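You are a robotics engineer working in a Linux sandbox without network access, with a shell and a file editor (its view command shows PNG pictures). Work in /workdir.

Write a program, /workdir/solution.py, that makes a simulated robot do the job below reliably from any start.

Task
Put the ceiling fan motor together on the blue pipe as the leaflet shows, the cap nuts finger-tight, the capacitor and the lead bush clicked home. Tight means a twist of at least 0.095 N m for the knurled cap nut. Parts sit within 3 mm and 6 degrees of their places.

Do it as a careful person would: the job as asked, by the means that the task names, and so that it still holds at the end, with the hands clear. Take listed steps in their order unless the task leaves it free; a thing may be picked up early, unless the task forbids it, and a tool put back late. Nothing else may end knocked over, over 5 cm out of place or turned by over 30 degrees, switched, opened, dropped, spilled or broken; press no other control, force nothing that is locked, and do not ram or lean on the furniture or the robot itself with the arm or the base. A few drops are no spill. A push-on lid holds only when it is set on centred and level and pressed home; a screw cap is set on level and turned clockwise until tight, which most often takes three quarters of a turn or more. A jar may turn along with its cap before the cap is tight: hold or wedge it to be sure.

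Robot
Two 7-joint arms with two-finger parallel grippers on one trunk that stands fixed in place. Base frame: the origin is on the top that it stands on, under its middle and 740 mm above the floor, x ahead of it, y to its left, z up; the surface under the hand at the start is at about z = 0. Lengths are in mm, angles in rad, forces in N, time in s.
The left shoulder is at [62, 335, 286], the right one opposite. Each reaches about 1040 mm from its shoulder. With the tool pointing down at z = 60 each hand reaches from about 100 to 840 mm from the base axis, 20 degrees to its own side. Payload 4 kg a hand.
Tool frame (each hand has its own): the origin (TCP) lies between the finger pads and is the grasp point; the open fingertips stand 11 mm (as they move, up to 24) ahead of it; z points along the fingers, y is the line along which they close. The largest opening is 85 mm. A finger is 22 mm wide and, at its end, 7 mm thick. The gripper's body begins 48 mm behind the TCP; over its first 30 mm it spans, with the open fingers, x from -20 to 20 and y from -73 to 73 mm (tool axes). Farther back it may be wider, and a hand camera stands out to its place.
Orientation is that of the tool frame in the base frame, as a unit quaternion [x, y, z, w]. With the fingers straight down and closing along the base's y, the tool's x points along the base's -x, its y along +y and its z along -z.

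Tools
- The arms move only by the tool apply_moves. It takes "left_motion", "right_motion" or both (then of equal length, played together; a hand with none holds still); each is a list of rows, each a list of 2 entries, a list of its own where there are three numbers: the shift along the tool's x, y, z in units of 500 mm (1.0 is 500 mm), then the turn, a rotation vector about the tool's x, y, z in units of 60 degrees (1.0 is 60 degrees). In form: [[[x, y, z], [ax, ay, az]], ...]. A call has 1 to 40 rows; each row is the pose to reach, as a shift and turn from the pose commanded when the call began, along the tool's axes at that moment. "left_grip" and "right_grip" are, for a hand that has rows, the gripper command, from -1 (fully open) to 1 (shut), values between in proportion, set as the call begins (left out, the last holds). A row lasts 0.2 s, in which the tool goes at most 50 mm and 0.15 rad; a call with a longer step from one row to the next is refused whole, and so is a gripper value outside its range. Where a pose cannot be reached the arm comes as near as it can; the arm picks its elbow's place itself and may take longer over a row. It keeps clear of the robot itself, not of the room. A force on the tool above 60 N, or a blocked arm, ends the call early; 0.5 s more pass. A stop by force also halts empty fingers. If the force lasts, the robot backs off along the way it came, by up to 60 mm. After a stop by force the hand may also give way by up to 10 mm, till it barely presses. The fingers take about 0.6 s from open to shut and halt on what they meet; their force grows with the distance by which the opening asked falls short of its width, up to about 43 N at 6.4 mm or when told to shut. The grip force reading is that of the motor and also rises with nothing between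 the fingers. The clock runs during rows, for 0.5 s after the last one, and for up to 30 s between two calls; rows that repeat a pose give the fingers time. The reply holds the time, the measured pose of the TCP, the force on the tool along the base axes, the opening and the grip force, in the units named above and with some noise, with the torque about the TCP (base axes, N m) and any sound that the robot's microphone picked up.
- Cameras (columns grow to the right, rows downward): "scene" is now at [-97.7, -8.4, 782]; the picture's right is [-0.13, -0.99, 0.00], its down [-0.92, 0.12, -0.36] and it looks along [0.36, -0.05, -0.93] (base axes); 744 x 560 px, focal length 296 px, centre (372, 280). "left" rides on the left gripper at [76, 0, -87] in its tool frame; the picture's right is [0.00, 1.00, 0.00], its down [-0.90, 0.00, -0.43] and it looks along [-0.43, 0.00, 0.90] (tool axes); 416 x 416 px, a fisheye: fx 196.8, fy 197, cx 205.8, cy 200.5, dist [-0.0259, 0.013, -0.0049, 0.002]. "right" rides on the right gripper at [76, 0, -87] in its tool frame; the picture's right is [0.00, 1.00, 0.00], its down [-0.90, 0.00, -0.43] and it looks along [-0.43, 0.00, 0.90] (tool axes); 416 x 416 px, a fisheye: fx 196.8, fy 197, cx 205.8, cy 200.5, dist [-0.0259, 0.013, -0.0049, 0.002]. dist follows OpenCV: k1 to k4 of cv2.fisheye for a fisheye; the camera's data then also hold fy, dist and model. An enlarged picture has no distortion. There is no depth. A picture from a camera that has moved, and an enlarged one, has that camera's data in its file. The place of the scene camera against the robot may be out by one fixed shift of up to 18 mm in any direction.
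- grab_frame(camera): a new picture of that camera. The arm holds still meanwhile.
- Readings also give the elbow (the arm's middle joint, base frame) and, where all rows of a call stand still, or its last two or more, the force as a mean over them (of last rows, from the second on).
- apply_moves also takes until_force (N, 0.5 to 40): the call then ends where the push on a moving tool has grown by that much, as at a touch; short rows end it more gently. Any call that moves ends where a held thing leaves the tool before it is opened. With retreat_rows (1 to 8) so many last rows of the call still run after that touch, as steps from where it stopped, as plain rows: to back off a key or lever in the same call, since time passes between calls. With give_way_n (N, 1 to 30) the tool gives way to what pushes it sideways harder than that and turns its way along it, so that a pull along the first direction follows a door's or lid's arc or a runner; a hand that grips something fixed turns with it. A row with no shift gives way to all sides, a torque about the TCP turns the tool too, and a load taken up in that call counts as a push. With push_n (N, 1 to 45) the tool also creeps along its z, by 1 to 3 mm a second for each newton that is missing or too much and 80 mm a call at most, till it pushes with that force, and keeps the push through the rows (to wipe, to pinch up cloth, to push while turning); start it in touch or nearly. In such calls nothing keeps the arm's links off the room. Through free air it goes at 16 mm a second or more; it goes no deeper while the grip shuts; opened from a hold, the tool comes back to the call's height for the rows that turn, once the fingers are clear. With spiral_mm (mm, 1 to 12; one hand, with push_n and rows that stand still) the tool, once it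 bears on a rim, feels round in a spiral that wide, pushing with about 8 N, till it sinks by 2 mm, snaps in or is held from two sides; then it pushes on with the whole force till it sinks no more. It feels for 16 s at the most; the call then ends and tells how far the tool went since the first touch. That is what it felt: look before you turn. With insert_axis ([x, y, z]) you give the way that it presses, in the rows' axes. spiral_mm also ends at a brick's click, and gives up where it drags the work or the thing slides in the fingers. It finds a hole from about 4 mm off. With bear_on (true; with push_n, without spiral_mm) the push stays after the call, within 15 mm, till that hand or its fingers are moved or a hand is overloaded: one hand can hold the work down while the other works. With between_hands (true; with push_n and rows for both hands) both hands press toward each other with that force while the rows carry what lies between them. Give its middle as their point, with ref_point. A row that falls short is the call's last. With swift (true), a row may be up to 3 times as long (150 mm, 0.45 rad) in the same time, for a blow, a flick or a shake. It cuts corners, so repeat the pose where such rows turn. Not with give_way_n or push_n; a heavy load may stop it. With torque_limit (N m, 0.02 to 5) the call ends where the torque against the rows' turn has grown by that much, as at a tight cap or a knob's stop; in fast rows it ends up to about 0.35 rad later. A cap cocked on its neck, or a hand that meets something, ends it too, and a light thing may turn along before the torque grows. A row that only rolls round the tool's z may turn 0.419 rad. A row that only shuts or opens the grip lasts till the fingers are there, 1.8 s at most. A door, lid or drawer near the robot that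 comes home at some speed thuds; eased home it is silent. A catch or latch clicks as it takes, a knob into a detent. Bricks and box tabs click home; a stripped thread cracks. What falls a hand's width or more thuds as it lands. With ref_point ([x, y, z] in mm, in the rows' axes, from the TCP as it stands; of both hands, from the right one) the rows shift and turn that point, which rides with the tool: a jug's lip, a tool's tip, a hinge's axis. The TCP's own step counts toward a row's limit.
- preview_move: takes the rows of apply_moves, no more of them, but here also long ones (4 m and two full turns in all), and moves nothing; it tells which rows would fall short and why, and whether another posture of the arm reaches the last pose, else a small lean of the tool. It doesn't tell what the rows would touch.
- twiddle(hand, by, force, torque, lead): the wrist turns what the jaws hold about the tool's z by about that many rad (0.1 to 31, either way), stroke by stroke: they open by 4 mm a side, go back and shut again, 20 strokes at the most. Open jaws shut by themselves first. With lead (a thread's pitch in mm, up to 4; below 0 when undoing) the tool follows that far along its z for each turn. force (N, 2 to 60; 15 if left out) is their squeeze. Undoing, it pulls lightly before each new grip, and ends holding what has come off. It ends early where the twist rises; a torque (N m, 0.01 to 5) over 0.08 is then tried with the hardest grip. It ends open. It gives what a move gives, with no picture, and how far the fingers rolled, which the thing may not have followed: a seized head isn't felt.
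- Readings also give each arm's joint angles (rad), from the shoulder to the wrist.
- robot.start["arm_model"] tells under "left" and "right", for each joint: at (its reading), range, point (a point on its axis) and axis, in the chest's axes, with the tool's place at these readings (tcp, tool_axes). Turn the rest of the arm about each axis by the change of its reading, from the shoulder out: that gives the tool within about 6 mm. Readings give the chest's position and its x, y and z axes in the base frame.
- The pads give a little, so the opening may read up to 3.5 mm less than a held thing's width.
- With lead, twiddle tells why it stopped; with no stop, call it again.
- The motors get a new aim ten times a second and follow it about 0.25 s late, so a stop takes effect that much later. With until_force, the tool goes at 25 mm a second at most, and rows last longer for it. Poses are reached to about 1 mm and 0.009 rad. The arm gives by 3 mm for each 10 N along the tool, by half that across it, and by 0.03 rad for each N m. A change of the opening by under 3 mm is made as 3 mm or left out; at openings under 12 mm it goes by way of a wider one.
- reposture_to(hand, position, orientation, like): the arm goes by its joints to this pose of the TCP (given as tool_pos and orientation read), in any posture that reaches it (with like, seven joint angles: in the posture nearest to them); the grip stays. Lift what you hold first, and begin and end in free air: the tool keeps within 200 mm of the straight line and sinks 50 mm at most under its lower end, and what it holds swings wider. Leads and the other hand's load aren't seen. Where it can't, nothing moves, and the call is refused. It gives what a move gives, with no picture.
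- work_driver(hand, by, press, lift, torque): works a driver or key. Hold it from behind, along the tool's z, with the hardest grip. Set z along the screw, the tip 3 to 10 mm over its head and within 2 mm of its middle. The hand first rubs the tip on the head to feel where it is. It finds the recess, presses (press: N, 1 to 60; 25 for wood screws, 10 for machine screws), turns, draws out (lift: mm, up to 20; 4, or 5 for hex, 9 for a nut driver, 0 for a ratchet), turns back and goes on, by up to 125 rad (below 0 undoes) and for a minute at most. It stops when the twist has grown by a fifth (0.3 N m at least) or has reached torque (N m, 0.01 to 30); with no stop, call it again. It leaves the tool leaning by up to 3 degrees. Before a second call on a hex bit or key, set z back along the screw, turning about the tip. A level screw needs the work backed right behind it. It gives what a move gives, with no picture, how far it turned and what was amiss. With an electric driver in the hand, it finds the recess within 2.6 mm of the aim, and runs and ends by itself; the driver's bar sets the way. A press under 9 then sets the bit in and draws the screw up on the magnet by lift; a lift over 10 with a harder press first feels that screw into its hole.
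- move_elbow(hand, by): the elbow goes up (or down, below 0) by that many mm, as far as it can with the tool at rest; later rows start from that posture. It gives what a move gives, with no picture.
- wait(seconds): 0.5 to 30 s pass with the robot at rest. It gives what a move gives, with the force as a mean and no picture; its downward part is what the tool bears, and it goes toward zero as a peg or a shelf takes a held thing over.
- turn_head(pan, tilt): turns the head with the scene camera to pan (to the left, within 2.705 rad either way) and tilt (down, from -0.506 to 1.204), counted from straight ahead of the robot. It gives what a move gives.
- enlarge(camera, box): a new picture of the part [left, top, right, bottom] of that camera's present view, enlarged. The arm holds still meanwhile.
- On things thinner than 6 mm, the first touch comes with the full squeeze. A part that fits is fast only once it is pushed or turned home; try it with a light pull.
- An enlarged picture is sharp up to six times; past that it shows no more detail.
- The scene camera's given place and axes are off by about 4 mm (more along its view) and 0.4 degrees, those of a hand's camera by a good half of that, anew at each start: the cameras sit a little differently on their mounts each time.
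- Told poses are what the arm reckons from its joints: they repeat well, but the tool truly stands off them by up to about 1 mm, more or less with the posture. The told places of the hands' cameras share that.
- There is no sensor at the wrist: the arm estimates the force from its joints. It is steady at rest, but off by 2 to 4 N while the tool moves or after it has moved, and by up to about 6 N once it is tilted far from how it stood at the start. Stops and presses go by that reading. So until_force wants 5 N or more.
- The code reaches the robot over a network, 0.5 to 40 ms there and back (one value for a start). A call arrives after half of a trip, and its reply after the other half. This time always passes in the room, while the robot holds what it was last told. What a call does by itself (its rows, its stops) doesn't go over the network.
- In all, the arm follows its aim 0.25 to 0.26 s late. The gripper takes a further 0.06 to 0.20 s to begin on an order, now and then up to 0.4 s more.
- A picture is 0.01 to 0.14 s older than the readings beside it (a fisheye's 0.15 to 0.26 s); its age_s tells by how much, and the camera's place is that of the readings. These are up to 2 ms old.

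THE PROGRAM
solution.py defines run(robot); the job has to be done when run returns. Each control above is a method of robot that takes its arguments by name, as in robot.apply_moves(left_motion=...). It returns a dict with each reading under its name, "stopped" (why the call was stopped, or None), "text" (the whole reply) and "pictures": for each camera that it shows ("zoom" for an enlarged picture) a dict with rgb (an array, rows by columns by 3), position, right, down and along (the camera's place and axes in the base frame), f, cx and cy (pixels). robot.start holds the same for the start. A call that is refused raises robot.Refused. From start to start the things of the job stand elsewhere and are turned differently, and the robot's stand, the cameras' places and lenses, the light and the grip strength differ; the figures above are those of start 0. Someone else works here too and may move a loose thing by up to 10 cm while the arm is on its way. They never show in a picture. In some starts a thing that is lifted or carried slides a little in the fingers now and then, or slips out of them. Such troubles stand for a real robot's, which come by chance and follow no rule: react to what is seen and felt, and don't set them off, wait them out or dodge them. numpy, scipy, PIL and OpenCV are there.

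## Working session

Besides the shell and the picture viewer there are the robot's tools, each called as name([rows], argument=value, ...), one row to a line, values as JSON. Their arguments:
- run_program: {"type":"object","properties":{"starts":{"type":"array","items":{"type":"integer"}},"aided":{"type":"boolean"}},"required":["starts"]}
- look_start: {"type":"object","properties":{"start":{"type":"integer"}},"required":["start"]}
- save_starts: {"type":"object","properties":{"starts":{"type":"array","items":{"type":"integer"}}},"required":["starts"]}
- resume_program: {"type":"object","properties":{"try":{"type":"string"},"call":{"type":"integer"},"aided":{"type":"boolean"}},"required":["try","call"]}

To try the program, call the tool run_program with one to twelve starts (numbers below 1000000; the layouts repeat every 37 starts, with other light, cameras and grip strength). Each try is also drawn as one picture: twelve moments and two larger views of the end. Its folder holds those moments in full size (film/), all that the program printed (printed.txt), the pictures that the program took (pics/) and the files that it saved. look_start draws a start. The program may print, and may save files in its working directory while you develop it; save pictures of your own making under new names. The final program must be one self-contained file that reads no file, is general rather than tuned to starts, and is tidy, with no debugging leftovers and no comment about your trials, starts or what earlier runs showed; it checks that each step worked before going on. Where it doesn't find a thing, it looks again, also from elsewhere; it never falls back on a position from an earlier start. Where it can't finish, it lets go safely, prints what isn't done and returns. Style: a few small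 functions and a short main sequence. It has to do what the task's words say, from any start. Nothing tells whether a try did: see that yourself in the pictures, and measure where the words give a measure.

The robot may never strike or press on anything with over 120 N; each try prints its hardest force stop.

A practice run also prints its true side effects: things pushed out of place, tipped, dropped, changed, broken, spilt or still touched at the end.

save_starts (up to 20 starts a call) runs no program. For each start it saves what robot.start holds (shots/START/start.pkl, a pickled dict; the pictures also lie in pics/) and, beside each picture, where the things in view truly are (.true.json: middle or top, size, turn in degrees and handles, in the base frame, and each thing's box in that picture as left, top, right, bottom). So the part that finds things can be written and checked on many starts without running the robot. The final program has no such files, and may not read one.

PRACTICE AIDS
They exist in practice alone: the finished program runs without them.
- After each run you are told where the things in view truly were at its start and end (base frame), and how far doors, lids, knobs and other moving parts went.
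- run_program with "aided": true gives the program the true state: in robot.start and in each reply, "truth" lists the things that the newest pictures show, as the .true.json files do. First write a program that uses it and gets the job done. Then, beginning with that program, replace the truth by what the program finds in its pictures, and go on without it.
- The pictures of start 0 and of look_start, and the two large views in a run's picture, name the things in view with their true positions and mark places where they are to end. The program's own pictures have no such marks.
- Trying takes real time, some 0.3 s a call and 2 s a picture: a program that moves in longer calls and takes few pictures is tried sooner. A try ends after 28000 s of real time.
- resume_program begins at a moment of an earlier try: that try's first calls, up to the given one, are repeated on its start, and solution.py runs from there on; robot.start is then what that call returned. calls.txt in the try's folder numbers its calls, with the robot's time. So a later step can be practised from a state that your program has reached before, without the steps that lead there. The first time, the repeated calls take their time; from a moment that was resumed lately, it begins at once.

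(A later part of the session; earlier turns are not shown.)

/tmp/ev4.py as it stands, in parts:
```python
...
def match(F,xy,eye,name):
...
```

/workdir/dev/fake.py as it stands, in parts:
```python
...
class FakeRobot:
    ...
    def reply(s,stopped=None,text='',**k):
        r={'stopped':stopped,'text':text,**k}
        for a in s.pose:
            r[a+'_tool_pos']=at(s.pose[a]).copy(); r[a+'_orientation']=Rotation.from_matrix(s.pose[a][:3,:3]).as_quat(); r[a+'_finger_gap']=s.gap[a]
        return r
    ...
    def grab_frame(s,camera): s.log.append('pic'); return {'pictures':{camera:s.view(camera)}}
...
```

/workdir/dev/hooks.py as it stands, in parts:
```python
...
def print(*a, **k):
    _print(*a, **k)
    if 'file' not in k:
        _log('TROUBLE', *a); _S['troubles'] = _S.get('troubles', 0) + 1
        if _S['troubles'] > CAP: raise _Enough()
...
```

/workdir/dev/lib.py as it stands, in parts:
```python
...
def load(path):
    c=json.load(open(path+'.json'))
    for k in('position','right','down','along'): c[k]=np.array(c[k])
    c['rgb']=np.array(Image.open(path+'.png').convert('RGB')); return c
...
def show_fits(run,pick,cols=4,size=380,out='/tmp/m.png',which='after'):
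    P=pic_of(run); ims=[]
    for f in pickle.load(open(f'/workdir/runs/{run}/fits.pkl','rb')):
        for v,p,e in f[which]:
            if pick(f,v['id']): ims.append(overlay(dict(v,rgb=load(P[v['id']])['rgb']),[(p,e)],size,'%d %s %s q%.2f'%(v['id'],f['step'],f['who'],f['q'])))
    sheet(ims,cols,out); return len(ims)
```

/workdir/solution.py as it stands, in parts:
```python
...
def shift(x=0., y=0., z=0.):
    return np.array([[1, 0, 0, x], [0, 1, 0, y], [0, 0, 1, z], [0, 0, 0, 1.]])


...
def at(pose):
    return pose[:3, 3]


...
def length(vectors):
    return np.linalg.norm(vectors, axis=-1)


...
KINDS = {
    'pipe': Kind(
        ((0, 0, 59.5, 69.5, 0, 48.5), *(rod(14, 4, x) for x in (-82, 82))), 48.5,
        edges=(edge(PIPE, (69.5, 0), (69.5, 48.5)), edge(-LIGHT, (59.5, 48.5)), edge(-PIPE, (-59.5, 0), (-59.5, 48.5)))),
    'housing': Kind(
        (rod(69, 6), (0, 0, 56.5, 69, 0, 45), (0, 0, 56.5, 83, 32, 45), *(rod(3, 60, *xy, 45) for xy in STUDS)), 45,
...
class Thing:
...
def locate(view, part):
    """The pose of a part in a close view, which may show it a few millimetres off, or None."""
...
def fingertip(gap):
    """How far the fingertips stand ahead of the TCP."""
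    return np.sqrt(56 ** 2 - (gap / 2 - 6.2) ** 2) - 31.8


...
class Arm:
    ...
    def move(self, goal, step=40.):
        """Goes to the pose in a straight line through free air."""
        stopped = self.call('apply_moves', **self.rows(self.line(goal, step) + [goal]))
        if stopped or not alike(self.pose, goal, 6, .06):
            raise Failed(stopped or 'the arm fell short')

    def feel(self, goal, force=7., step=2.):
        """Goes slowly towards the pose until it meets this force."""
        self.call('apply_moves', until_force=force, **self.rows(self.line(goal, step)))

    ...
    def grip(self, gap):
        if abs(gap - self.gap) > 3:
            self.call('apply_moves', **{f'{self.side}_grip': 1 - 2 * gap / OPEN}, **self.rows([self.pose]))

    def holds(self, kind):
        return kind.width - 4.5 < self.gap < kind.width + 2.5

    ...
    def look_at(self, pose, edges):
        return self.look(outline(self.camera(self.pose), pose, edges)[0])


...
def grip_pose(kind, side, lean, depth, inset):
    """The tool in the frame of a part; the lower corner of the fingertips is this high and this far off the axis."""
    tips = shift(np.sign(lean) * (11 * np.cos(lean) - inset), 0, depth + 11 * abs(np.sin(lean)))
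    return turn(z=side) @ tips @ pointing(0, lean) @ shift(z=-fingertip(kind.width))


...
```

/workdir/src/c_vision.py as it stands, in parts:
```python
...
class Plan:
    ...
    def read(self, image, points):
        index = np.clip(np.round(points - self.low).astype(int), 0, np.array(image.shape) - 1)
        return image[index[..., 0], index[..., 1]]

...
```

```bash
cd /workdir; /tmp/L 020_start11 93 114 200 | grep -v "fit measure q 0.[0-3]"; cat > /tmp/s2.py <<'E'
exec(open('/workdir/dev/lib.py').read())
run,a,b=sys.argv[1],int(sys.argv[2]),int(sys.argv[3]); seen=set()
F=pickle.load(open(f'/workdir/runs/{run}/fits.pkl','rb')); best={}
for f in F:
    for v,_,_ in f['after']:
        if a<=v['id']<=b and f['q']>=best.get(v['id'],{'q':-1})['q']: best[v['id']]=f
print(show_fits(run,lambda f,i: i in best and f['q']==best[i]['q'] and not (i in seen or seen.add(i)),cols=int(sys.argv[4]) if len(sys.argv)>4 else 5,size=int(sys.argv[5]) if len(sys.argv)>5 else 330))
E
cp /tmp/s2.py /tmp/F.py; python3 /tmp/F.py 020_start11 98 114
```

```text
93 . apply l {'left_grip': 1.0} [ 198.1 -248.5   97.9] F [-0.3 -0.9  0.9] gap 12.2  
94 . apply l  [ 197.8 -248.6  157.7] F [  0.5   1.4 -11.2] gap 12.2  
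95 . apply l  [ 197.4 -248.7  288.2] F [-1.6 -0.6 -9.4] gap 12.2  
95 put left stator [  1.    0.3   0.  384.2]
96 . repos l  [333.5  44.4 288.3] F [-0.9 -1.4 -8.9] gap 12.2  
97 . apply l  [334.2  44.9 221.8] F [  0.2   1.1 -10.4] gap 12.2  
98 fit measure q 0.89 x -0.23 0.44 -0.07 0.009 [334.1 44.4 123.5 | tilt 0.4 yaw -14.7] TRUTH d fan stator [334.0, 44.0, 183.0] foot 124.0 tilt 0 yaw -120.0
99 fit aimed_seat q 1.00 x -0.96 0.81 0.01 [385.0 -4.7 44.0 | tilt 0.0 yaw -90.1] TRUTH aled bearing [385.0, -5.0, 49.0] foot 44.0 tilt 0 yaw 135.0
100 . apply l  [384.7  -4.9 220.6] F [ 0.   0.6 -8.6] gap 11.8  
101 . apply l  [386.8  -5.  201.1] F [ -0.2   1.2 -10.7] gap 11.8  
102 . apply l {'until_force': 7.0} [384.8  -4.2 163.3] F [-0.5  0.7 -7.4] gap 11.8 stopped in row 22 (left hand): the force on the tool changed by as much as was asked; the commanded pose now lies on 
103 fit measure q 0.89 x 0.21 -0.15 -0.04 -0.001 0.028 [385.8 -5.7 65.0 | tilt 1.5 yaw -14.8] TRUTH d fan stator [385.0, -5.0, 124.0] foot 64.0 tilt 1 yaw -122.0
103 fit measure q 0.88 x -0.19 -0.17 0.50 -0.001 0.033 [385.9 -5.7 64.5 | tilt 1.8 yaw -14.7] TRUTH d fan stator [385.0, -5.0, 124.0] foot 64.0 tilt 1 yaw -122.0
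103 fit measure q 0.43 x -0.19 -0.03 -0.05 0.002 0.003 [384.2 -4.0 62.0 | tilt 0.1 yaw -14.8] TRUTH d fan stator [385.0, -5.0, 124.0] foot 64.0 tilt 1 yaw -122.0
103 fit measure q 0.41 x -0.74 -0.02 -0.03 0.001 -0.041 [381.0 -0.9 56.1 | tilt 2.5 yaw -14.7] TRUTH d fan stator [385.0, -5.0, 124.0] foot 64.0 tilt 1 yaw -122.0
104 . apply l {'spiral_mm': 4} [384.5  -4.7 143.3] F [-0.4 -0.3 -5.4] gap 11.8 stopped in row 1 (left hand): it sank and bears again, or is held from two sides 
105 . apply l {'until_force': 7.0} [384.7  -4.8 143.2] F [-1.1  0.6  0.3] gap 11.8  
106 . apply l {'left_grip': 0.44} [384.4  -4.7 143.5] F [-0.8 -0.5  1.9] gap 24.3  
107 . apply l  [385.2  -5.  190.9] F [-0.9  0.2  0.3] gap 24.3  
108 . apply l  [385.2  -4.8 213.7] F [0.  0.3 0.6] gap 24.3  
108 confirm left stator
109 fit is_seated q 0.71 x -3.01 1.18 1.40 [385.6 -5.2 46.4 | tilt 0.0 yaw -15.1] TRUTH d fan stator [385.0, -5.0, 104.0] foot 45.0 tilt 0 yaw -122.0
110 . repos l  [386.4  -7.5 215.1] F [ 0.5 -0.5  0.1] gap 24.3  
111 fit is_seated q 0.09 x -1.58 0.86 0.10 [386.9 -5.9 45.1 | tilt 0.0 yaw -15.1] TRUTH d fan stator [385.0, -5.0, 104.0] foot 45.0 tilt 0 yaw -122.0
112 . repos l  [366.4  30.6 214.9] F [-0.2  1.1  1.2] gap 24.3  
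113 fit is_seated q 0.08 x -0.13 -0.43 -0.10 [387.9 -7.5 44.9 | tilt 0.0 yaw -15.1] TRUTH d fan stator [385.0, -5.0, 104.0] foot 45.0 tilt 0 yaw -122.0
114 . repos l  [385.8  -8.  214.8] F [-0.6  1.1  2.1] gap 24.3  
114 survey
6
```

View /tmp/m.png

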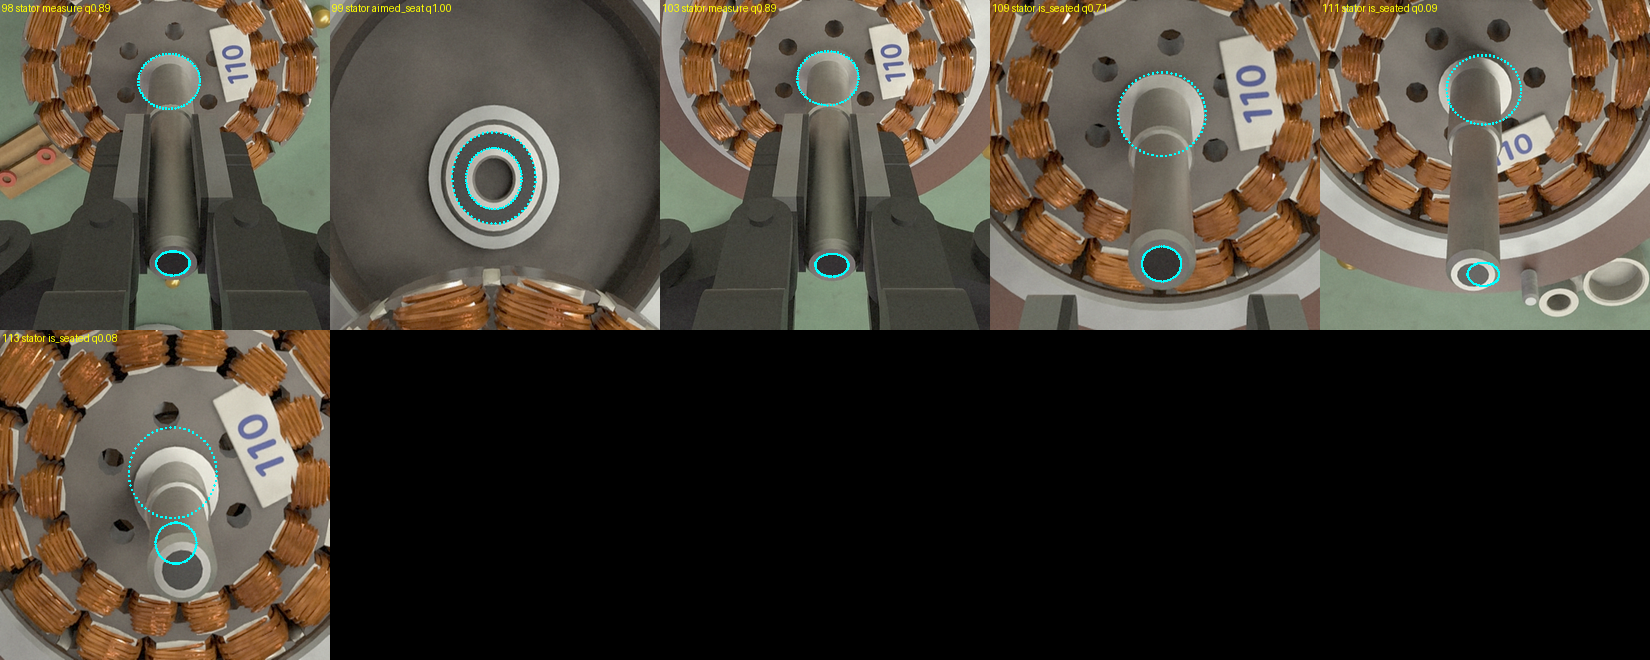

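```bash
cd /workdir; /tmp/L 020_start3 170 196 190 | grep -v "fit measure q 0.[0-3]"; echo;  /tmp/L 020_start3 283 345 190 | grep -v "fit .* q 0.[0-1]" | grep -v "repos"
```

```text
170 . repos r  [335.3 -89.5 225.5] F [ 0.5 -0.4 -3.7] gap 44.8  
171 . apply r  [336.4 -89.3 223.2] F [-0.3 -0.8 -3.2] gap 44.8  
172 fit measure q 0.45 x 0.70 -0.21 -0.26 0.006 0.001 -0.003 [336.2 -88.9 188.2 | tilt 0.4 yaw 0.1] TRUTH wn top cover [337.0, -89.0, 200.0] foot 187.0 tilt 0 yaw -90.0
172 fit measure q 0.56 x 0.92 -0.31 -0.90 0.005 0.004 -0.003 [336.3 -88.6 188.8 | tilt 0.4 yaw 0.0] TRUTH wn top cover [337.0, -89.0, 200.0] foot 187.0 tilt 0 yaw -90.0
173 fit aimed_seat q 0.52 x 0.25 0.15 -0.07 0.003 [384.4 -5.0 37.9 | tilt 0.0 yaw -89.9] TRUTH aled bearing [385.0, -5.0, 49.0] foot 44.0 tilt 0 yaw 145.0
174 . apply r  [383.9  -5.1 222.1] F [-0.7  0.1 -3.8] gap 44.8  
175 . apply r  [384.3  -6.1 201.7] F [-0.4  0.2 -3.1] gap 44.8  
176 . apply r {'until_force': 7.0} [385.   -4.9 139. ] F [ 0.4 -0.1 -2.3] gap 41.6 stopped in row 31 (right hand): the force on the tool changed by as much as was asked; the commanded pose n
178 . apply r {'spiral_mm': 4} [385.7  -2.6 139.2] F [-1.6 -0.7  3.8] gap 41.6  
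179 . apply r {'until_force': 7.0} [386.   -3.  139.2] F [-0.2 -1.  -1. ] gap 41.6 stopped in row 3 (right hand): the force on the tool changed by as much as was asked; the commanded pose no
180 . apply r {'spiral_mm': 4} [385.3  -2.8 139.2] F [-1.2  0.9  4.5] gap 41.6  
181 . apply r {'until_force': 7.0} [385.2  -3.1 139.1] F [-0.4  0.5  1.2] gap 41.6 stopped in row 3 (right hand): the force on the tool changed by as much as was asked; the commanded pose no
182 . wait  
183 . apply r  [385.7  -3.6 224.2] F [-0.7  0.1 -3.9] gap 41.6  
183 TROUBLE cover: it did not go down into its place
184 . wait  
184 put right cover [ -0.    1.    0.  384.3]
185 . repos r  [298.4  43.6 224.3] F [ 0.8 -0.9 -2.9] gap 41.6  
186 . apply r  [298.6  43.8 222.5] F [ 0.3  0.3 -1.7] gap 41.6  
187 fit measure q 0.60 x 0.42 0.42 7.03 -0.006 -0.002 -0.125 [299.1 43.1 181.1 | tilt 0.4 yaw -97.4] TRUTH wn top cover [300.0, 43.0, 193.0] foot 181.0 tilt 0 yaw 173.0
188 fit aimed_seat q 0.40 x -0.20 -0.56 -0.06 -0.003 [383.7 -4.5 37.9 | tilt 0.0 yaw -90.2] TRUTH aled bearing [385.0, -5.0, 49.0] foot 44.0 tilt 0 yaw 145.0
189 . apply r  [383.2  -4.2 229.1] F [-0.6  0.2 -4.5] gap 41.6  
190 . apply r  [382.6  -4.2 208.4] F [-0.6  0.5 -1.7] gap 41.6  
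191 . apply r {'until_force': 7.0} [384.1  -3.3 124.8] F [ 1.   0.7 -2.3] gap 41.6 stopped in row 39 (right hand): the force on the tool changed by as much as was asked; the commanded pose n
192 . apply r {'right_grip': -0.34} [384.   -3.4 125. ] F [0.2 0.3 0.8] gap 57.2  
193 . apply r  [383.2  -3.8 174.9] F [ 0.6 -0.6 -0.9] gap 57.2  
194 . apply r  [383.5  -3.4 214. ] F [0.3 0.6 0.7] gap 57.2  
194 confirm right cover
195 fit is_seated q 0.54 x 0.79 -0.78 0.94 -0.001 [384.1 -4.5 83.9 | tilt 0.0 yaw -90.1] TRUTH wn top cover [385.0, -4.0, 95.0] foot 83.0 tilt 0 yaw 180.0
195 handle washer
195 look_into [228.  292.1  21. ] 
196 . repos r  [210.6 262.9 214.9] F [-0.7 -0.5  1.1] gap 57.2  

284 . apply r  [423.3  33.4 142.9] F [-0.6  1.3  0.8] gap 14.1  
285 fit measure q 0.84 x -0.94 -0.36 -5.96 -0.090 [421.9 32.5 128.6 | tilt 5.3 yaw 45.0] TRUTH fibre washer [423.0, 33.0, 130.0] foot 129.0 tilt 0 yaw -175.0
286 fit aimed_seat q 0.72 x -0.58 0.56 -0.00 [384.8 -4.2 38.0 | tilt 0.0 yaw -90.0] TRUTH aled bearing [385.0, -5.0, 49.0] foot 44.0 tilt 0 yaw 145.0
287 . apply r  [438.3  49.2 137.3] F [-0.1 -0.9  0.6] gap 14.1  
288 . apply r  [439.1  49.8 116. ] F [ 0.1 -0.5  0. ] gap 14.1  
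289 . apply r {'until_force': 7.0} [439.   48.8 112. ] F [-0.8 -0.6  0. ] gap 14.1 stopped in row 7 (right hand): the force on the tool changed by as much as was asked; the commanded pose no
290 fit measure q 0.76 x 0.41 0.13 0.05 0.001 [438.9 49.0 97.6 | tilt 0.2 yaw 45.1] TRUTH fibre washer [440.0, 49.0, 99.0] foot 97.0 tilt 5 yaw -176.0
291 . apply r {'spiral_mm': 4} [439.   49.5 112. ] F [0.5 1.  7.8] gap 14.1  
292 . apply r {'until_force': 7.0} [437.9  48.3 112.1] F [ 0.6 -0.7  1.8] gap 14.1 stopped in row 3 (right hand): the force on the tool changed by as much as was asked; the commanded pose no
293 . apply r {'spiral_mm': 4} [437.8  48.1 111.9] F [ 2.3 -4.1  8.8] gap 14.1  
294 . apply r {'until_force': 7.0} [437.   48.4 112.2] F [ 0.6 -0.5  1.5] gap 14.1 stopped in row 4 (right hand): the force on the tool changed by as much as was asked; the commanded pose no
295 . wait  
296 . apply r  [434.6  49.  213.6] F [ 0.6 -0.2  0.4] gap 14.1  
296 TROUBLE washer: it did not go down into its place
297 . wait  
297 set_down right
300 . apply r  [ 502.  -151.2   54.3] F [-0.6 -0.5  1.8] gap 14.1  
301 . apply r {'until_force': 6} [ 502.4 -151.    25.2] F [-0.8 -0.9  0.6] gap 14.1 stopped in row 18 (right hand): the force on the tool changed by as much as was asked; the commanded pose 
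302 . apply r {'right_grip': 0.25} [ 502.4 -151.    25.2] F [-0.7 -0.9  0.7] gap 31.9  
303 . apply r  [ 501.8 -149.9  214.5] F [ 0.  -1.   0.7] gap 31.9  
303 look_into [ 502.  -150.8    6. ] 
304 . apply r  [ 475.3 -167.   214.4] F [-0.4  1.1  1. ] gap 31.9  
305 . apply r {'right_grip': -1.0} [ 475.4 -166.8  214.2] F [-0.8  1.3  1.7] gap 85.1  
306 sight right washer [507.7 -149.4 0.0 | tilt 0.0 yaw 0.0] tool [507.7 -149.4 24.7 | tilt 0.0 yaw 30.0]
307 . apply r  [ 507.7 -149.1  214.5] F [-1.2 -1.3  1.4] gap 85.1  
309 . apply r {'right_grip': 0.39} [ 507.6 -149.2  214.5] F [-1.1 -1.4  1.3] gap 25.6  
310 . apply r  [ 506.8 -150.    84.9] F [-0.4  0.1  0.4] gap 25.6  
311 fit locate q 0.97 x -0.38 0.07 0.003 [507.3 -149.3 0.0 | tilt 0.0 yaw -0.0] TRUTH fibre washer [508.0, -149.0, 2.0] foot 0.0 tilt 0 yaw 175.0
312 . apply r  [ 507.6 -149.6   74.7] F [0.1 0.  0.9] gap 25.6  
313 . apply r {'until_force': 8} [ 507.5 -149.4   24.1] F [ 0.3 -1.4  0.9] gap 25.6  
314 . apply r {'right_grip': 1.0} [ 508.1 -149.1   26.7] F [0.1 0.  3.9] gap 0.0  
315 . apply r {'right_grip': 0.39} [ 507.5 -149.4   24.9] F [ 0.1 -0.1 -0.4] gap 26.0  
316 . apply r  [ 507.7 -149.2   84.9] F [-0.3 -0.5  0.3] gap 26.0  
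317 . apply r  [ 507.8 -149.3  213.9] F [-0.8 -0.5  0.3] gap 26.0  
317 TROUBLE washer: the fingers did not get it
317 look_into [ 507.3 -149.3    6. ] 
322 . apply l {'left_grip': -1.0} [ 491.8 -121.7  215. ] F [ 0.2 -0.3  0.7] gap 85.1  
323 survey
333 handle washer
333 look_into [ 506.1 -140.9    6. ] 
336 sight left washer [506.1 -140.9 0.0 | tilt 0.0 yaw 0.0] tool [506.1 -140.9 24.7 | tilt 0.0 yaw -45.0]
339 . apply l {'left_grip': 0.39} [ 506.  -140.8  214.5] F [-0.5 -0.8  1.1] gap 26.4  
340 . apply l  [ 506.2 -141.4   84.3] F [ 0.4 -0.2  0. ] gap 26.4  
342 . apply l  [ 505.7 -140.7  215.4] F [-0.3 -1.   0.9] gap 26.4  
342 TROUBLE washer: it is not there as expected
342 look_into [ 506.1 -140.9    6. ] 
```

```bash
cd /workdir; grep -h -E "twidd" runs/020_start{1,6,7,10,12}/log.txt | cut -c1-190 | sed 's/; the commanded.*//' | head -30; echo; /tmp/L 020_start5 440 545 200 | grep -v "fit .* q 0.[0-1]" | grep -E "twidd|TROUBLE|aimed|measure|is_seated|until|spiral|put"
```

```text
 409    746     . twidd l {'by': 25} [438.8  42.  121.5] F [ 2.8 -0.8 -0.9] gap 19.9 gf 0.2  
 410    816     . twidd l {'by': 25} [438.4  42.1 119.9] F [ 1.7 -1.5  0. ] gap 19.9 gf 0.2  
 411    855     . twidd l {'by': 25} [438.1  42.  119.4] F [ 2.6 -1.7 -0.9] gap 19.9 gf 0.1 the twist at the wrist rose to the torque asked for 
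 438    959     . twidd r {'by': 25} [331.9 147.6 121.6] F [ 0.1  0.6 -2.9] gap 22.1 gf 0.1  
 439   1029     . twidd r {'by': 25} [332.9 148.6 119.8] F [ 0.8 -0.1 -1.3] gap 19.9 gf 0.1  
 440   1080     . twidd r {'by': 25} [332.1 148.7 118.3] F [-0.9  0.8 -2.3] gap 19.9 gf 0.1 the twist at the wrist rose to the torque asked for 
 484   1199     . twidd r {'by': 25} [332.3  41.5 121.8] F [ 0.2 -0.4  0.7] gap 19.9 gf 0.1  
 485   1268     . twidd r {'by': 25} [332.4  41.3 119.2] F [ 0.5  0.7 -1.8] gap 19.9 gf 0.0  
 486   1307     . twidd r {'by': 25} [332.2  41.9 118.4] F [-1.1  0.6 -1.2] gap 19.9 gf 0.0 the twist at the wrist rose to the torque asked for 
 530   1433     . twidd r {'by': 25} [440.  148.6 121.8] F [-0.6  0.2 -0.8] gap 19.9 gf 0.0  
 531   1502     . twidd r {'by': 25} [439.  148.4 119.2] F [-0.2  0.5 -0.3] gap 19.9 gf 0.1  
 532   1549     . twidd r {'by': 25} [438.7 148.2 118.6] F [ 0.7 -1.3  0.1] gap 19.9 gf 0.1 the twist at the wrist rose to the torque asked for 
 304    552     . twidd r {'by': 25} [ 387.5 -107.6  121.2] F [-0.4 -1.  -0.1] gap 20.8 gf 0.1  
 305    622     . twidd r {'by': 25} [ 388.1 -107.8  118.9] F [ 0.1  0.2 -0.6] gap 20.0 gf 0.1  
 306    672     . twidd r {'by': 25} [ 388.2 -108.2  117.1] F [ 0.1 -0.2 -0.5] gap 20.0 gf 0.1 the twist at the wrist rose to the torque asked for 
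 337    777     . twidd l {'by': 25} [282.4  -0.5 121.9] F [-1.3 -0.4  1.7] gap 22.0 gf 0.0  
 338    846     . twidd l {'by': 25} [282.8  -0.3 119.4] F [-0.6  0.2  2.5] gap 20.0 gf 0.0  
 339    895     . twidd l {'by': 25} [282.6  -0.8 118.3] F [-1.2  0.6  2.6] gap 20.0 gf 0.1 the twist at the wrist rose to the torque asked for 
 364    985     . twidd l {'by': 25} [ 281.9 -108.   120.5] F [-0.2  0.3  0.8] gap 20.0 gf 0.1  
 365   1054     . twidd l {'by': 25} [ 281.6 -107.8  118.1] F [-1.2  1.1  0.5] gap 20.0 gf 0.0  
 366   1104     . twidd l {'by': 25} [ 281.6 -107.8  116.3] F [-0.8  0.   2. ] gap 20.0 gf 0.1 the twist at the wrist rose to the torque asked for 
 410   1226     . twidd r {'by': 25} [388.3  -2.  120.4] F [-0.6 -0.6  0.3] gap 20.0 gf 0.1  
 411   1295     . twidd r {'by': 25} [389.2  -1.7 118.5] F [-0.6  0.   0.2] gap 20.0 gf 0.0  
 412   1333     . twidd r {'by': 25} [388.6  -2.5 117.3] F [0.7 0.  0.8] gap 20.0 gf 0.0 the twist at the wrist rose to the torque asked for 
 300    549     . twidd r {'by': 25} [438.1  41.7 120.2] F [-0.7  1.4  0.9] gap 21.3 gf 0.2  
 301    619     . twidd r {'by': 25} [437.8  41.8 119.1] F [-1.   1.4 -0.3] gap 20.0 gf 0.1  
 302    663     . twidd r {'by': 25} [438.   41.6 118.8] F [0.1 1.8 1. ] gap 20.0 gf 0.0 the twist at the wrist rose to the torque asked for 
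 327    756     . twidd r {'by': 25} [331.  147.8 121. ] F [-1.1  0.5  1.2] gap 20.0 gf 0.2  
 328    826     . twidd r {'by': 25} [330.9 148.6 118.3] F [0.  0.  0.1] gap 20.0 gf 0.1  
 329    862     . twidd r {'by': 25} [331.2 148.1 117.7] F [-0.3  0.5  0.9] gap 20.0 gf 0.1 the twist at the wrist rose to the torque asked for 

441 . apply r {'until_force': 7.0} [276.4  90.3 120.8] F [ 0.2 -1.5  2.1] gap 13.6 stopped in row 5 (right hand): the force on the tool changed by as much as was asked; the commanded pose now lies on 
442 fit measure q 0.68 x -0.12 0.00 -0.01 -0.002 [279.7 94.5 98.0 | tilt 0.2 yaw 44.4] TRUTH fibre washer [281.0, 94.0, 98.0] foot 97.0 tilt 2 yaw -111.0
443 . apply r {'spiral_mm': 4} [277.   89.3 113.4] F [ 0.8 -1.2  1.8] gap 13.6 stopped in row 1 (right hand): it sank and bears again, or is held from two sides 
447 fit is_seated q 0.77 x 0.52 -0.21 0.46 [280.9 93.8 87.1 | tilt 0.0 yaw 44.7] TRUTH fibre washer [282.0, 93.0, 89.0] foot 87.0 tilt 0 yaw -112.0
457 . apply r {'until_force': 8} [225.4 389.7  37.4] F [ 0.3 -1.5  0.6] gap 25.9  
460 put right washer [  0.7  -0.7   0.  388.2]
463 fit measure q 0.91 x 0.31 -0.51 0.01 0.001 -0.003 [373.0 184.6 123.1 | tilt 0.2 yaw 44.5] TRUTH fibre washer [374.0, 184.0, 124.0] foot 123.0 tilt 1 yaw -135.0
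464 fit aimed_seat q 1.00 x 0.63 -0.42 0.01 -0.005 [334.1 146.1 38.0 | tilt 0.0 yaw -90.6] TRUTH otor housing [335.0, 146.0, 68.0] foot 38.0 tilt 0 yaw -90.0
467 . apply r {'until_force': 7.0} [384.4 195.  113.3] F [-0.2 -1.7  1.1] gap 14.3 stopped in row 7 (right hand): the force on the tool changed by as much as was asked; the commanded pose now lies on 
471 fit is_seated q 0.49 x 1.13 0.73 -0.29 [388.2 199.8 86.3 | tilt 0.0 yaw 44.7] TRUTH fibre washer [389.0, 199.0, 89.0] foot 87.0 tilt 0 yaw -136.0
481 . apply r {'until_force': 8} [198.5 246.   27.1] F [-1.2 -0.4  1.6] gap 25.9  
484 put right nut [  0.5  -0.9   0.  387.6]
487 fit measure q 0.78 x 0.64 -0.10 0.11 -0.001 [402.2 77.9 122.3 | tilt 0.1 yaw 59.6] TRUTH rled cap nut [403.0, 78.0, 130.0] foot 123.0 tilt 0 yaw -143.0
488 fit aimed_seat q 0.98 x -0.42 -0.71 -0.00 -0.006 [333.8 147.1 38.0 | tilt 0.0 yaw -90.7] TRUTH otor housing [335.0, 146.0, 68.0] foot 38.0 tilt 0 yaw -90.0
491 . apply r {'until_force': 7.0} [387.   92.9 122.6] F [ 3.8 -1.8  3.3] gap 13.6  
492 . twidd r {'by': 25} [387.8  92.3 120.9] F [0.2 0.3 0.3] gap 21.3  
493 . twidd r {'by': 25} [388.3  92.2 119.9] F [-0.8  0.6 -1.4] gap 20.6  
494 . twidd r {'by': 25} [387.4  91.9 119.4] F [-0.4 -0.9  0.2] gap 19.9 the twist at the wrist rose to the torque asked for 
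498 fit is_seated q 0.72 x 0.17 -0.07 -0.07 [387.6 92.1 89.9 | tilt 0.0 yaw 59.7] TRUTH rled cap nut [388.0, 92.0, 97.0] foot 90.0 tilt 0 yaw -152.0
508 . apply r {'until_force': 8} [241.9  43.7  27.3] F [-0.8 -0.4  1.1] gap 25.5  
511 put right nut [  0.5  -0.9   0.  281.4]
514 fit measure q 0.80 x -0.12 0.02 -0.04 0.001 [296.1 184.5 123.5 | tilt 0.2 yaw 59.7] TRUTH rled cap nut [297.0, 184.0, 131.0] foot 123.0 tilt 1 yaw 158.0
515 fit aimed_seat q 1.00 x 0.11 -0.06 0.00 0.004 [334.4 146.6 38.0 | tilt 0.0 yaw -90.1] TRUTH otor housing [335.0, 145.0, 68.0] foot 38.0 tilt 0 yaw -90.0
518 . apply r {'until_force': 7.0} [281.2 200.  124.5] F [ 0.9 -3.4  6.1] gap 12.9  
519 . twidd r {'by': 25} [281.9 199.  123.2] F [-0.5 -0.8  0.3] gap 19.9  
520 . twidd r {'by': 25} [282.4 199.5 121.7] F [-0.8 -1.  -0.8] gap 19.9  
521 . twidd r {'by': 25} [282.3 199.  122.4] F [-1.   0.   1.5] gap 20.3 the twist at the wrist rose to the torque asked for 
522 . twidd r {'by': -25} [282.1 199.8 126. ] F [ 2.1 -1.  -0.5] gap 19.6  
524 . apply r {'until_force': 7.0} [281.7 199.4 126. ] F [ 1.3 -2.7 -0.6] gap 12.2 stopped in row 4 (right hand): the force on the tool changed by as much as was asked; the commanded pose now lies on 
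525 . twidd r {'by': -25} [281.4 199.1 128. ] F [0.4 0.6 1. ] gap 19.6  
527 . apply r {'until_force': 7.0} [281.4 199.1 127.9] F [0.3 0.2 1. ] gap 12.2 stopped in row 4 (right hand): the force on the tool changed by as much as was asked; the commanded pose now lies on the
528 . twidd r {'by': -25} [280.8 199.4 134.7] F [0.7 0.1 0.4] gap 12.2 it has come off its thread and is still held 
530 . apply r {'until_force': 7.0} [280.8 199.4 134.5] F [0.8 0.2 0.4] gap 12.2  
531 TROUBLE nut: it did not run down tight
532 put right nut [ -0.5   0.9   0.  281.4]
535 fit measure q 0.63 x 0.01 0.24 4.62 -0.039 [265.6 216.2 119.2 | tilt 2.3 yaw -120.6] TRUTH rled cap nut [267.0, 215.0, 126.0] foot 118.0 tilt 1 yaw -69.0
535 fit measure q 0.62 x 0.80 0.17 0.16 -0.001 -0.001 [266.4 215.5 120.6 | tilt 0.1 yaw -120.6] TRUTH rled cap nut [267.0, 215.0, 126.0] foot 118.0 tilt 1 yaw -69.0
535 fit measure q 0.73 x -0.84 0.16 -0.08 -0.001 -0.004 [265.3 216.7 117.9 | tilt 0.3 yaw -120.6] TRUTH rled cap nut [267.0, 215.0, 126.0] foot 118.0 tilt 1 yaw -69.0
535 fit measure q 0.63 x -2.47 0.11 -0.33 -0.001 -0.012 [264.1 218.0 115.1 | tilt 0.7 yaw -120.6] TRUTH rled cap nut [267.0, 215.0, 126.0] foot 118.0 tilt 1 yaw -69.0
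536 fit aimed_seat q 1.00 x 0.60 0.06 -0.00 0.012 [334.6 146.1 38.0 | tilt 0.0 yaw -89.6] TRUTH otor housing [335.0, 145.0, 68.0] foot 38.0 tilt 0 yaw -90.0
539 . apply r {'until_force': 7.0} [280.8 198.6 129.5] F [ 0.3 -1.6  2.9] gap 12.2  
540 . twidd r {'by': 25} [280.5 198.7 132.9] F [ 0.4  0.7 -0.5] gap 0.0 the grip shut on nothing 
541 . twidd r {'by': -25} [280.4 199.1 132.9] F [ 0.7 -1.3  0.9] gap 0.0 the grip shut on nothing 
542 . apply r {'until_force': 7.0} [280.  200.1 140.3] F [ 0.4 -1.4 -0.8] gap 0.0  
543 TROUBLE nut: it did not run down tight
```

```bash
cd /workdir; sed -n 310,318p runs/020_start3/calls.txt | cut -c1-200; cat > dev/exp_wash.py <<'E'
np.set_printoptions(precision=1,suppress=True,linewidth=200)
def run(robot):
    arm=Arm(robot,'right')
    def washer():
        r=robot.grab_frame(camera='right'); T=[t for t in r['truth'] if 'washer' in t['name'] and 'rest' not in t['name']]
        t=min(T,key=lambda t:length(np.array(t['centre'])-at(arm.pose))); return np.array(t['centre']),t['tilt']
    def st(tag): print('   ',tag,at(arm.pose),'tips %.1f'%(at(arm.pose)[2]-fingertip(max(arm.gap,0))),'F',np.array(arm.reply['right_ft_force']),'gap',arm.gap,'gf',arm.reply['right_gripper_force'])
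    k=KINDS['washer']; base=at(arm.pose).copy(); base[2]=0; P=shift(*base)
    for n,(mode,target) in enumerate([('touch',11),('touch',0),('touch',11),('touch',0),('press',11),('press',0),('lean',11),('lean',0),('touch',11),('touch',0)]):
        lean=.17*(mode=='lean')
        g=P@grip_pose(k,.5+.3*n,lean,.5,min(11*np.cos(lean),2.5/max(np.tan(lean),1e-6)))
        arm.move(g@shift(z=-60)); arm.grip(26)
        p=locate(arm.look_at(P,k.edges),Thing('washer',P))
        if p is None: print('lost',washer()); return
        P=p; g=P@grip_pose(k,.5+.3*n,lean,.5,min(11*np.cos(lean),2.5/max(np.tan(lean),1e-6)))
        arm.move(g@shift(z=-20)); print(mode,target,at(P))
        arm.feel(shift(z=-4)@g,6 if mode!='press' else 12,1); st('down')
        arm.grip(target); st('shut')
        if target: arm.grip(0); st('shut0')
        if not arm.holds(k): arm.grip(26); arm.move(g@shift(z=-60)); print('    FAILED',washer()); continue
        arm.move(shift(z=30)@arm.pose); st('up'); print('    held',washer())
        arm.feel(shift(z=-3)@g,6); arm.grip(26); arm.move(g@shift(z=-60)); print('    put',washer())
E
cat src/[a-f]*.py dev/exp_wash.py > solution.py
```

```text
310 558.8 s apply_moves
311 558.8 s enlarge
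312 559.7 s apply_moves
313 562.8 s apply_moves
314 563.9 s apply_moves
315 565.0 s apply_moves
316 566.4 s apply_moves
317 567.9 s apply_moves
318 570.3 s reposture_to
```

resume_program(try="020_start3", call=312, aided=true)

```text
start 3: the program ran to its end; ended at 721 s after 114 calls; force stops 0; side effects: none; picture: runs/021_start3/film.png
truly, at the start (base frame, mm): black-sealed bearing middle [436.0, -275.0, 5.0], turned 68.0 degrees; rewound fan stator middle [230.0, -294.0, 59.0], turned -148.0 degrees; brass spacer middle [531.0, -316.0, 5.0], turned 150.0 degrees; blue-sealed bearing middle [238.0, 76.0, 6.0], turned 94.0 degrees; brown top cover middle [448.0, 196.0, 12.0], turned -97.0 degrees; red fibre washer middle [228.0, 292.0, 17.0], turned -68.0 degrees; red fibre washer middle [243.0, 254.0, 17.0], turned -68.0 degrees; red fibre washer middle [258.0, 217.0, 17.0], turned -68.0 degrees; red fibre washer middle [273.0, 180.0, 17.0], turned -68.0 degrees; capacitor clip middle [330.0, -146.0, 8.0], turned -76.0 degrees; knurled cap nut middle [300.0, 100.0, 8.0], turned 37.0 degrees; knurled cap nut middle [456.0, 340.0, 8.0], turned -177.0 degrees; knurled cap nut middle [132.0, 275.0, 8.0], turned 38.0 degrees; knurled cap nut middle [273.0, -31.0, 8.0], turned 100.0 degrees; white running capacitor middle [391.0, -363.0, 14.0], turned -113.0 degrees; black lead bush middle [205.0, -85.0, 7.0], turned -8.0 degrees
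truly, at the end (base frame, mm): black-sealed bearing middle [385.0, -5.0, 49.0], turned 145.0 degrees; rewound fan stator middle [385.0, -5.0, 104.0], turned -174.0 degrees; brass spacer middle [385.0, -5.0, 86.0], turned -163.0 degrees; blue-sealed bearing middle [385.0, -5.0, 96.0], turned 90.0 degrees; brown top cover middle [385.0, -4.0, 95.0], turned -180.0 degrees; red fibre washer middle [438.0, -58.0, 89.0], turned 134.0 degrees; red fibre washer middle [332.0, 48.0, 89.0], turned -44.0 degrees; red fibre washer middle [480.0, -155.0, 2.0], turned 172.0 degrees; red fibre washer middle [331.0, -58.0, 89.0], turned -137.0 degrees; capacitor clip middle [330.0, -146.0, 8.0], turned -76.0 degrees; knurled cap nut middle [300.0, 100.0, 8.0], turned 37.0 degrees; knurled cap nut middle [132.0, 275.0, 8.0], turned 38.0 degrees; knurled cap nut middle [273.0, -31.0, 8.0], turned 100.0 degrees; white running capacitor middle [391.0, -363.0, 14.0], turned -113.0 degrees; black lead bush middle [205.0, -85.0, 7.0], turned -8.0 degrees; stator rest middle [425.0, -205.0, 13.0], turned -90.0 degrees
    down [ 496.7 -140.5   23.7] tips -0.1 F [0.5 0.2 2.5] gap 26.4 gf 0.0
    shut [ 496.7 -140.4   24.2] tips 0.0 F [-0.1  1.1  2.7] gap 14.4 gf 35.5
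    up [ 497.4 -140.7   53.9] tips 29.7 F [-0.9 -0.3  0.6] gap 14.4 gf 35.7
    held (array([ 497., -142.,   31.]), 0)
    put (array([ 496., -141.,    2.]), 0)
press 11 [ 491.8 -140.2   -0. ]
    down [ 492.6 -140.1   23.8] tips 0.0 F [-3.2 -0.8  7.3] gap 26.0 gf 0.6
    shut [ 492.5 -139.7   24.3] tips 0.1 F [-3.1 -0.9  7.4] gap 14.1 gf 20.5
    shut0 [ 492.6 -139.6   24.3] tips 0.1 F [-3.1 -0.9  7.6] gap 14.1 gf 35.4
    up [ 492.6 -139.5   51.5] tips 27.3 F [-0.6 -0.4 -0.2] gap 14.1 gf 35.7
    held (array([ 493., -141.,   29.]), 0)
    put (array([ 492., -142.,    2.]), 0)
press 0 [ 487.7 -142.2   -0. ]
    down [ 488.  -141.8   23.7] tips -0.1 F [-1.2 -0.6  7.6] gap 26.0 gf 0.1
    shut [ 489.6 -141.3   24.3] tips 0.1 F [ 0.  -0.2  7.4] gap 13.7 gf 35.9
    up [ 487.4 -141.9   50.5] tips 26.3 F [-0.2  0.5  0. ] gap 13.7 gf 35.8
    held (array([ 488., -144.,   28.]), 0)
    put (array([ 489., -144.,    2.]), 0)
lean 11 [ 484.4 -144.9   -0. ]
    down [ 487.1 -148.8   25.2] tips 1.4 F [ 0.2 -1.5  2.4] gap 26.4 gf 0.1
    shut [ 487.8 -148.9   27. ] tips 2.8 F [ 0.8 -0.7  2.8] gap 10.8 gf 0.0
    shut0 [ 487.8 -149.    27.4] tips 3.5 F [ 0.3 -0.3  2.9] gap 0.0 gf 26.1
    FAILED (array([ 484., -145.,    2.]), 0)
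lean 0 [ 480.6 -147.    -0. ]
    down [ 485.1 -149.    25.3] tips 1.5 F [-1.8 -1.2  1.4] gap 26.0 gf 0.1
    shut [ 485.2 -149.4   25.8] tips 1.6 F [-1.8 -1.5  2.9] gap 12.7 gf 36.0
    up [ 484.7 -148.9   55.6] tips 31.4 F [ 1.1 -0.2  0.1] gap 12.7 gf 35.6
    held (array([ 481., -147.,   31.]), 1)
    put (array([ 481., -148.,    2.]), 0)
touch 11 [ 478.6 -150.4   -0. ]
    down [ 478.9 -150.9   23.7] tips -0.1 F [-1.  -0.1  2.1] gap 25.6 gf 0.0
    shut [ 479.  -150.6   24.1] tips -0.1 F [-1.  -0.5  3.6] gap 14.4 gf 21.0
    shut0 [ 479.  -150.6   24.1] tips -0.1 F [-0.9 -0.5  3.6] gap 14.4 gf 36.1
    up [ 479.3 -150.8   54.4] tips 30.2 F [0.4 0.9 0.4] gap 14.4 gf 35.9
    held (array([ 481., -152.,   31.]), 0)
    put (array([ 480., -152.,    2.]), 0)
touch 0 [ 478.4 -155.1   -0. ]
    down [ 478.2 -155.6   24. ] tips 0.2 F [-0.6 -0.2  2.4] gap 26.0 gf 0.0
    shut [ 478.3 -155.5   24.5] tips 0.3 F [-0.3  0.2  2.3] gap 14.1 gf 35.9
    up [ 478.7 -155.1   54.1] tips 29.9 F [ 0.4 -0.8  0.5] gap 14.1 gf 35.9
    held (array([ 481., -155.,   31.]), 0)
    put (array([ 480., -155.,    2.]), 0)
```

```bash
cd /workdir; cat > /tmp/slides.py <<'E'
import re,sys,glob
for f in sorted(sum((glob.glob(f'/workdir/runs/{r}_start*/log.txt') for r in sys.argv[1:]),[])):
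    L=open(f).read().split('\n'); out=[]; seen=set()
    for i,l in enumerate(L):
        m=re.match(r'\s*(\d+)\s+\d+\s+fit measure q ([\d.]+) x (\S+) (\S+) (\S+) (\S+) (\S+) (\S+) .*TRUTH (.*?) \[',l)
        if m and float(m[2])>.55 and (abs(float(m[3]))>2.6 or abs(float(m[5]))>2.5 or abs(float(m[7]))>.05 or abs(float(m[8]))>.05) and m[1] not in seen:
            seen.add(m[1]); out.append(f'{m[1]} {m[9]} q{m[2]} x{m[3]} z{m[5]} ry{m[7]} rz{m[8]}')
        if 'TROUBLE' in l and ('slipped' in l or 'left the tool' in l): out.append('DROP '+l.split()[0]+' '+l.split('TROUBLE')[1].split(':')[0])
    if out: print(f.split('/')[-2],' | '.join(out))
E
python3 /tmp/slides.py 016 018 019 020; /tmp/L 020_start7 505 530 200 | grep -v fit
```

```text
016_start0 241 fibre washer q0.84 x-0.17 z0.62 ry-0.083 rz0.000 | 265 fibre washer q0.71 x-0.23 z0.24 ry-0.080 rz-0.000
016_start4 DROP 103  stator | DROP 130  stator
018_start0 107 d fan stator q0.82 x-4.87 z1.84 ry-0.113 rz0.000
018_start12 340 fibre washer q0.83 x-1.81 z-0.01 ry-0.070 rz-0.000 | 364 fibre washer q0.86 x-0.01 z0.42 ry-0.071 rz0.000 | 388 fibre washer q0.91 x0.08 z-1.59 ry-0.060 rz-0.000 | 440 rled cap nut q0.68 x-2.37 z2.75 ry-0.034 rz0.000
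018_start4 DROP 143  blue bearing | DROP 196  cover
019_start0 243 brass spacer q0.57 x-0.55 z3.00 ry-0.113 rz0.000 | 345 fibre washer q0.87 x1.27 z0.26 ry-0.071 rz-0.000 | 369 fibre washer q0.87 x1.04 z1.39 ry-0.084 rz-0.000 | 420 rled cap nut q0.62 x-2.18 z2.72 ry-0.033 rz0.000
019_start16 DROP 101  housing
019_start17 251 fibre washer q0.93 x2.34 z0.58 ry-0.065 rz-0.000
019_start2 DROP 177  black bearing | 380 fibre washer q0.77 x-0.01 z-3.00 ry-0.061 rz-0.000
019_start4 DROP 73  black bearing
019_start8 DROP 157  black bearing | DROP 284  blue bearing | 372 fibre washer q0.83 x-0.81 z0.32 ry-0.074 rz-0.000 | 420 fibre washer q0.82 x-1.02 z1.83 ry-0.091 rz0.000 | 446 fibre washer q0.82 x-0.41 z0.42 ry-0.087 rz-0.000 | 499 rled cap nut q0.67 x-2.37 z2.54 ry-0.031 rz0.000
020_start10 314 fibre washer q0.84 x1.99 z0.03 ry-0.070 rz-0.000 | 338 fibre washer q0.86 x1.05 z-0.60 ry-0.057 rz0.000
020_start12 286 fibre washer q0.87 x0.52 z0.92 ry-0.076 rz-0.000 | 310 fibre washer q0.85 x-1.50 z0.42 ry-0.074 rz-0.000 | 335 fibre washer q0.84 x-0.46 z0.44 ry-0.073 rz0.000 | 417 rled cap nut q0.60 x-2.59 z2.76 ry-0.030 rz0.000
020_start3 187 wn top cover q0.60 x0.42 z7.03 ry-0.002 rz-0.125 | 237 fibre washer q0.83 x1.46 z-1.11 ry-0.055 rz0.000 | 285 fibre washer q0.84 x-0.94 z-5.96 ry-0.090 rz-0.000
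020_start5 DROP 97  housing | DROP 141  black bearing | DROP 309  blue bearing | 389 fibre washer q0.91 x-0.50 z1.53 ry-0.081 rz0.000 | 437 fibre washer q0.86 x-0.50 z0.20 ry-0.067 rz0.000 | 535 rled cap nut q0.63 x0.01 z4.62 ry-0.039 rz0.000
020_start6 432 pacitor clip q0.56 x-2.91 z-0.54 ry-0.027 rz0.001
020_start7 247 fibre washer q0.93 x-0.24 z-0.25 ry-0.068 rz-0.000
505 . repos l  [549.7 330.3 620.3] F [ 1.8 -0.7 -1.1] gap 39.7  
506 . repos r  [ 329.8 -330.5  340.1] F [ 0.2  0.  -0.4] gap 32.7  
507 . repos r  [ 70.3 164.4 214.6] F [-0.5  0.3 -0.6] gap 32.7  
508 . apply r {'right_grip': -1.0} [ 70.5 164.3 214.7] F [ 0.1  0.4 -0.7] gap 85.3  
509 sight right bush [72.5 198.0 0.0 | tilt 0.0 yaw 0.0] tool [72.5 198.0 27.1 | tilt 0.0 yaw 30.0]
509 REFUSED reposture_to it found no way there; nothing moved [ 72.5 198.  217.1] [ 1.5  0.6 -0.   1.3 -0.   1.2 -1. ]
510 . repos r  [ 329.9 -120.5  340. ] F [-1.3  1.1  0.1] gap 85.3  
510 REFUSED reposture_to it found no way there; nothing moved [ 72.5 198.  217.1] [ 1.5  0.6 -0.   1.3 -0.   1.2 -1. ]
511 . repos r  [ 70.4 164.1 304.3] F [ 0.6  1.1 -0.2] gap 85.3  
511 REFUSED reposture_to it found no way there; nothing moved [ 72.5 198.  217.1] [ 1.5  0.6 -0.   1.3 -0.   1.2 -1. ]
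512 . repos r  [ 330.3 -330.8  339.9] F [-0.6  0.4 -0.3] gap 85.3  
512 REFUSED reposture_to it found no way there; nothing moved [ 72.5 198.  217.1] [ 1.5  0.6 -0.   1.3 -0.   1.2 -1. ]
512 TROUBLE bush: the arm finds no way there
512 look_into [ 72.5 198.   17. ] 
513 . repos r  [ 72.2 164.3 214.8] F [-0.7  1.  -0.3] gap 85.3  
514 sight right bush [72.4 197.9 0.0 | tilt 0.0 yaw 0.0] tool [72.4 197.9 27.1 | tilt 0.0 yaw 165.0]
514 REFUSED reposture_to it found no way there; nothing moved [ 72.4 197.9 217.1] [ 1.5  0.6 -0.   1.3 -0.   1.2  1.3]
515 . repos r  [ 330.  -120.2  340.3] F [-0.4  2.   0.3] gap 85.3  
515 REFUSED reposture_to it found no way there; nothing moved [ 72.4 197.9 217.1] [ 1.5  0.6 -0.   1.3 -0.   1.2  1.3]
516 . repos r  [ 71.6 164.3 304.2] F [-0.6  0.4 -0.9] gap 85.3  
516 REFUSED reposture_to it found no way there; nothing moved [ 72.4 197.9 217.1] [ 1.5  0.6 -0.   1.3 -0.   1.2  1.3]
517 . repos r  [ 329.8 -330.3  339.8] F [-1.   1.7  0.2] gap 85.3  
517 REFUSED reposture_to it found no way there; nothing moved [ 72.4 197.9 217.1] [ 1.5  0.6 -0.   1.3 -0.   1.2  1.3]
517 TROUBLE bush: the arm finds no way there
517 look_into [ 72.4 197.9  17. ] 
518 . apply r  [ 330.1 -330.   340. ] F [-0.5  1.3 -0.1] gap 85.3  
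519 . repos r  [ 549.8 -329.8  620.4] F [-1.3  2.7 -1.8] gap 85.3  
520 . repos l  [329.6 329.7 339.8] F [2.9 1.1 0.6] gap 39.7  
521 . repos l  [ 72.8 161.1 215. ] F [ 2.6 -0.8  0.8] gap 39.7  
522 . apply l {'left_grip': -1.0} [ 72.9 161.1 215. ] F [ 2.5 -0.8  0.7] gap 85.3  
523 sight left bush [70.6 197.3 0.0 | tilt 0.0 yaw 0.0] tool [76.1 187.8 28.1 | tilt 43.0 yaw -60.0]
524 . repos l  [ 96.2 151.8 217.9] F [3.5 0.9 2.1] gap 85.3  
526 . apply l {'left_grip': 0.25} [ 96.2 152.6 218. ] F [3.5 0.2 1.9] gap 32.1  
527 . apply l  [ 97.4 152.1  72.2] F [4.3 0.7 2.5] gap 32.1  
529 . apply l  [ 93.2 156.3  64.6] F [ 3.1 -0.5  2.6] gap 32.1  
530 . apply l {'until_force': 8} [ 77.2 186.6  28.2] F [4.8 0.4 2.3] gap 32.1  
```

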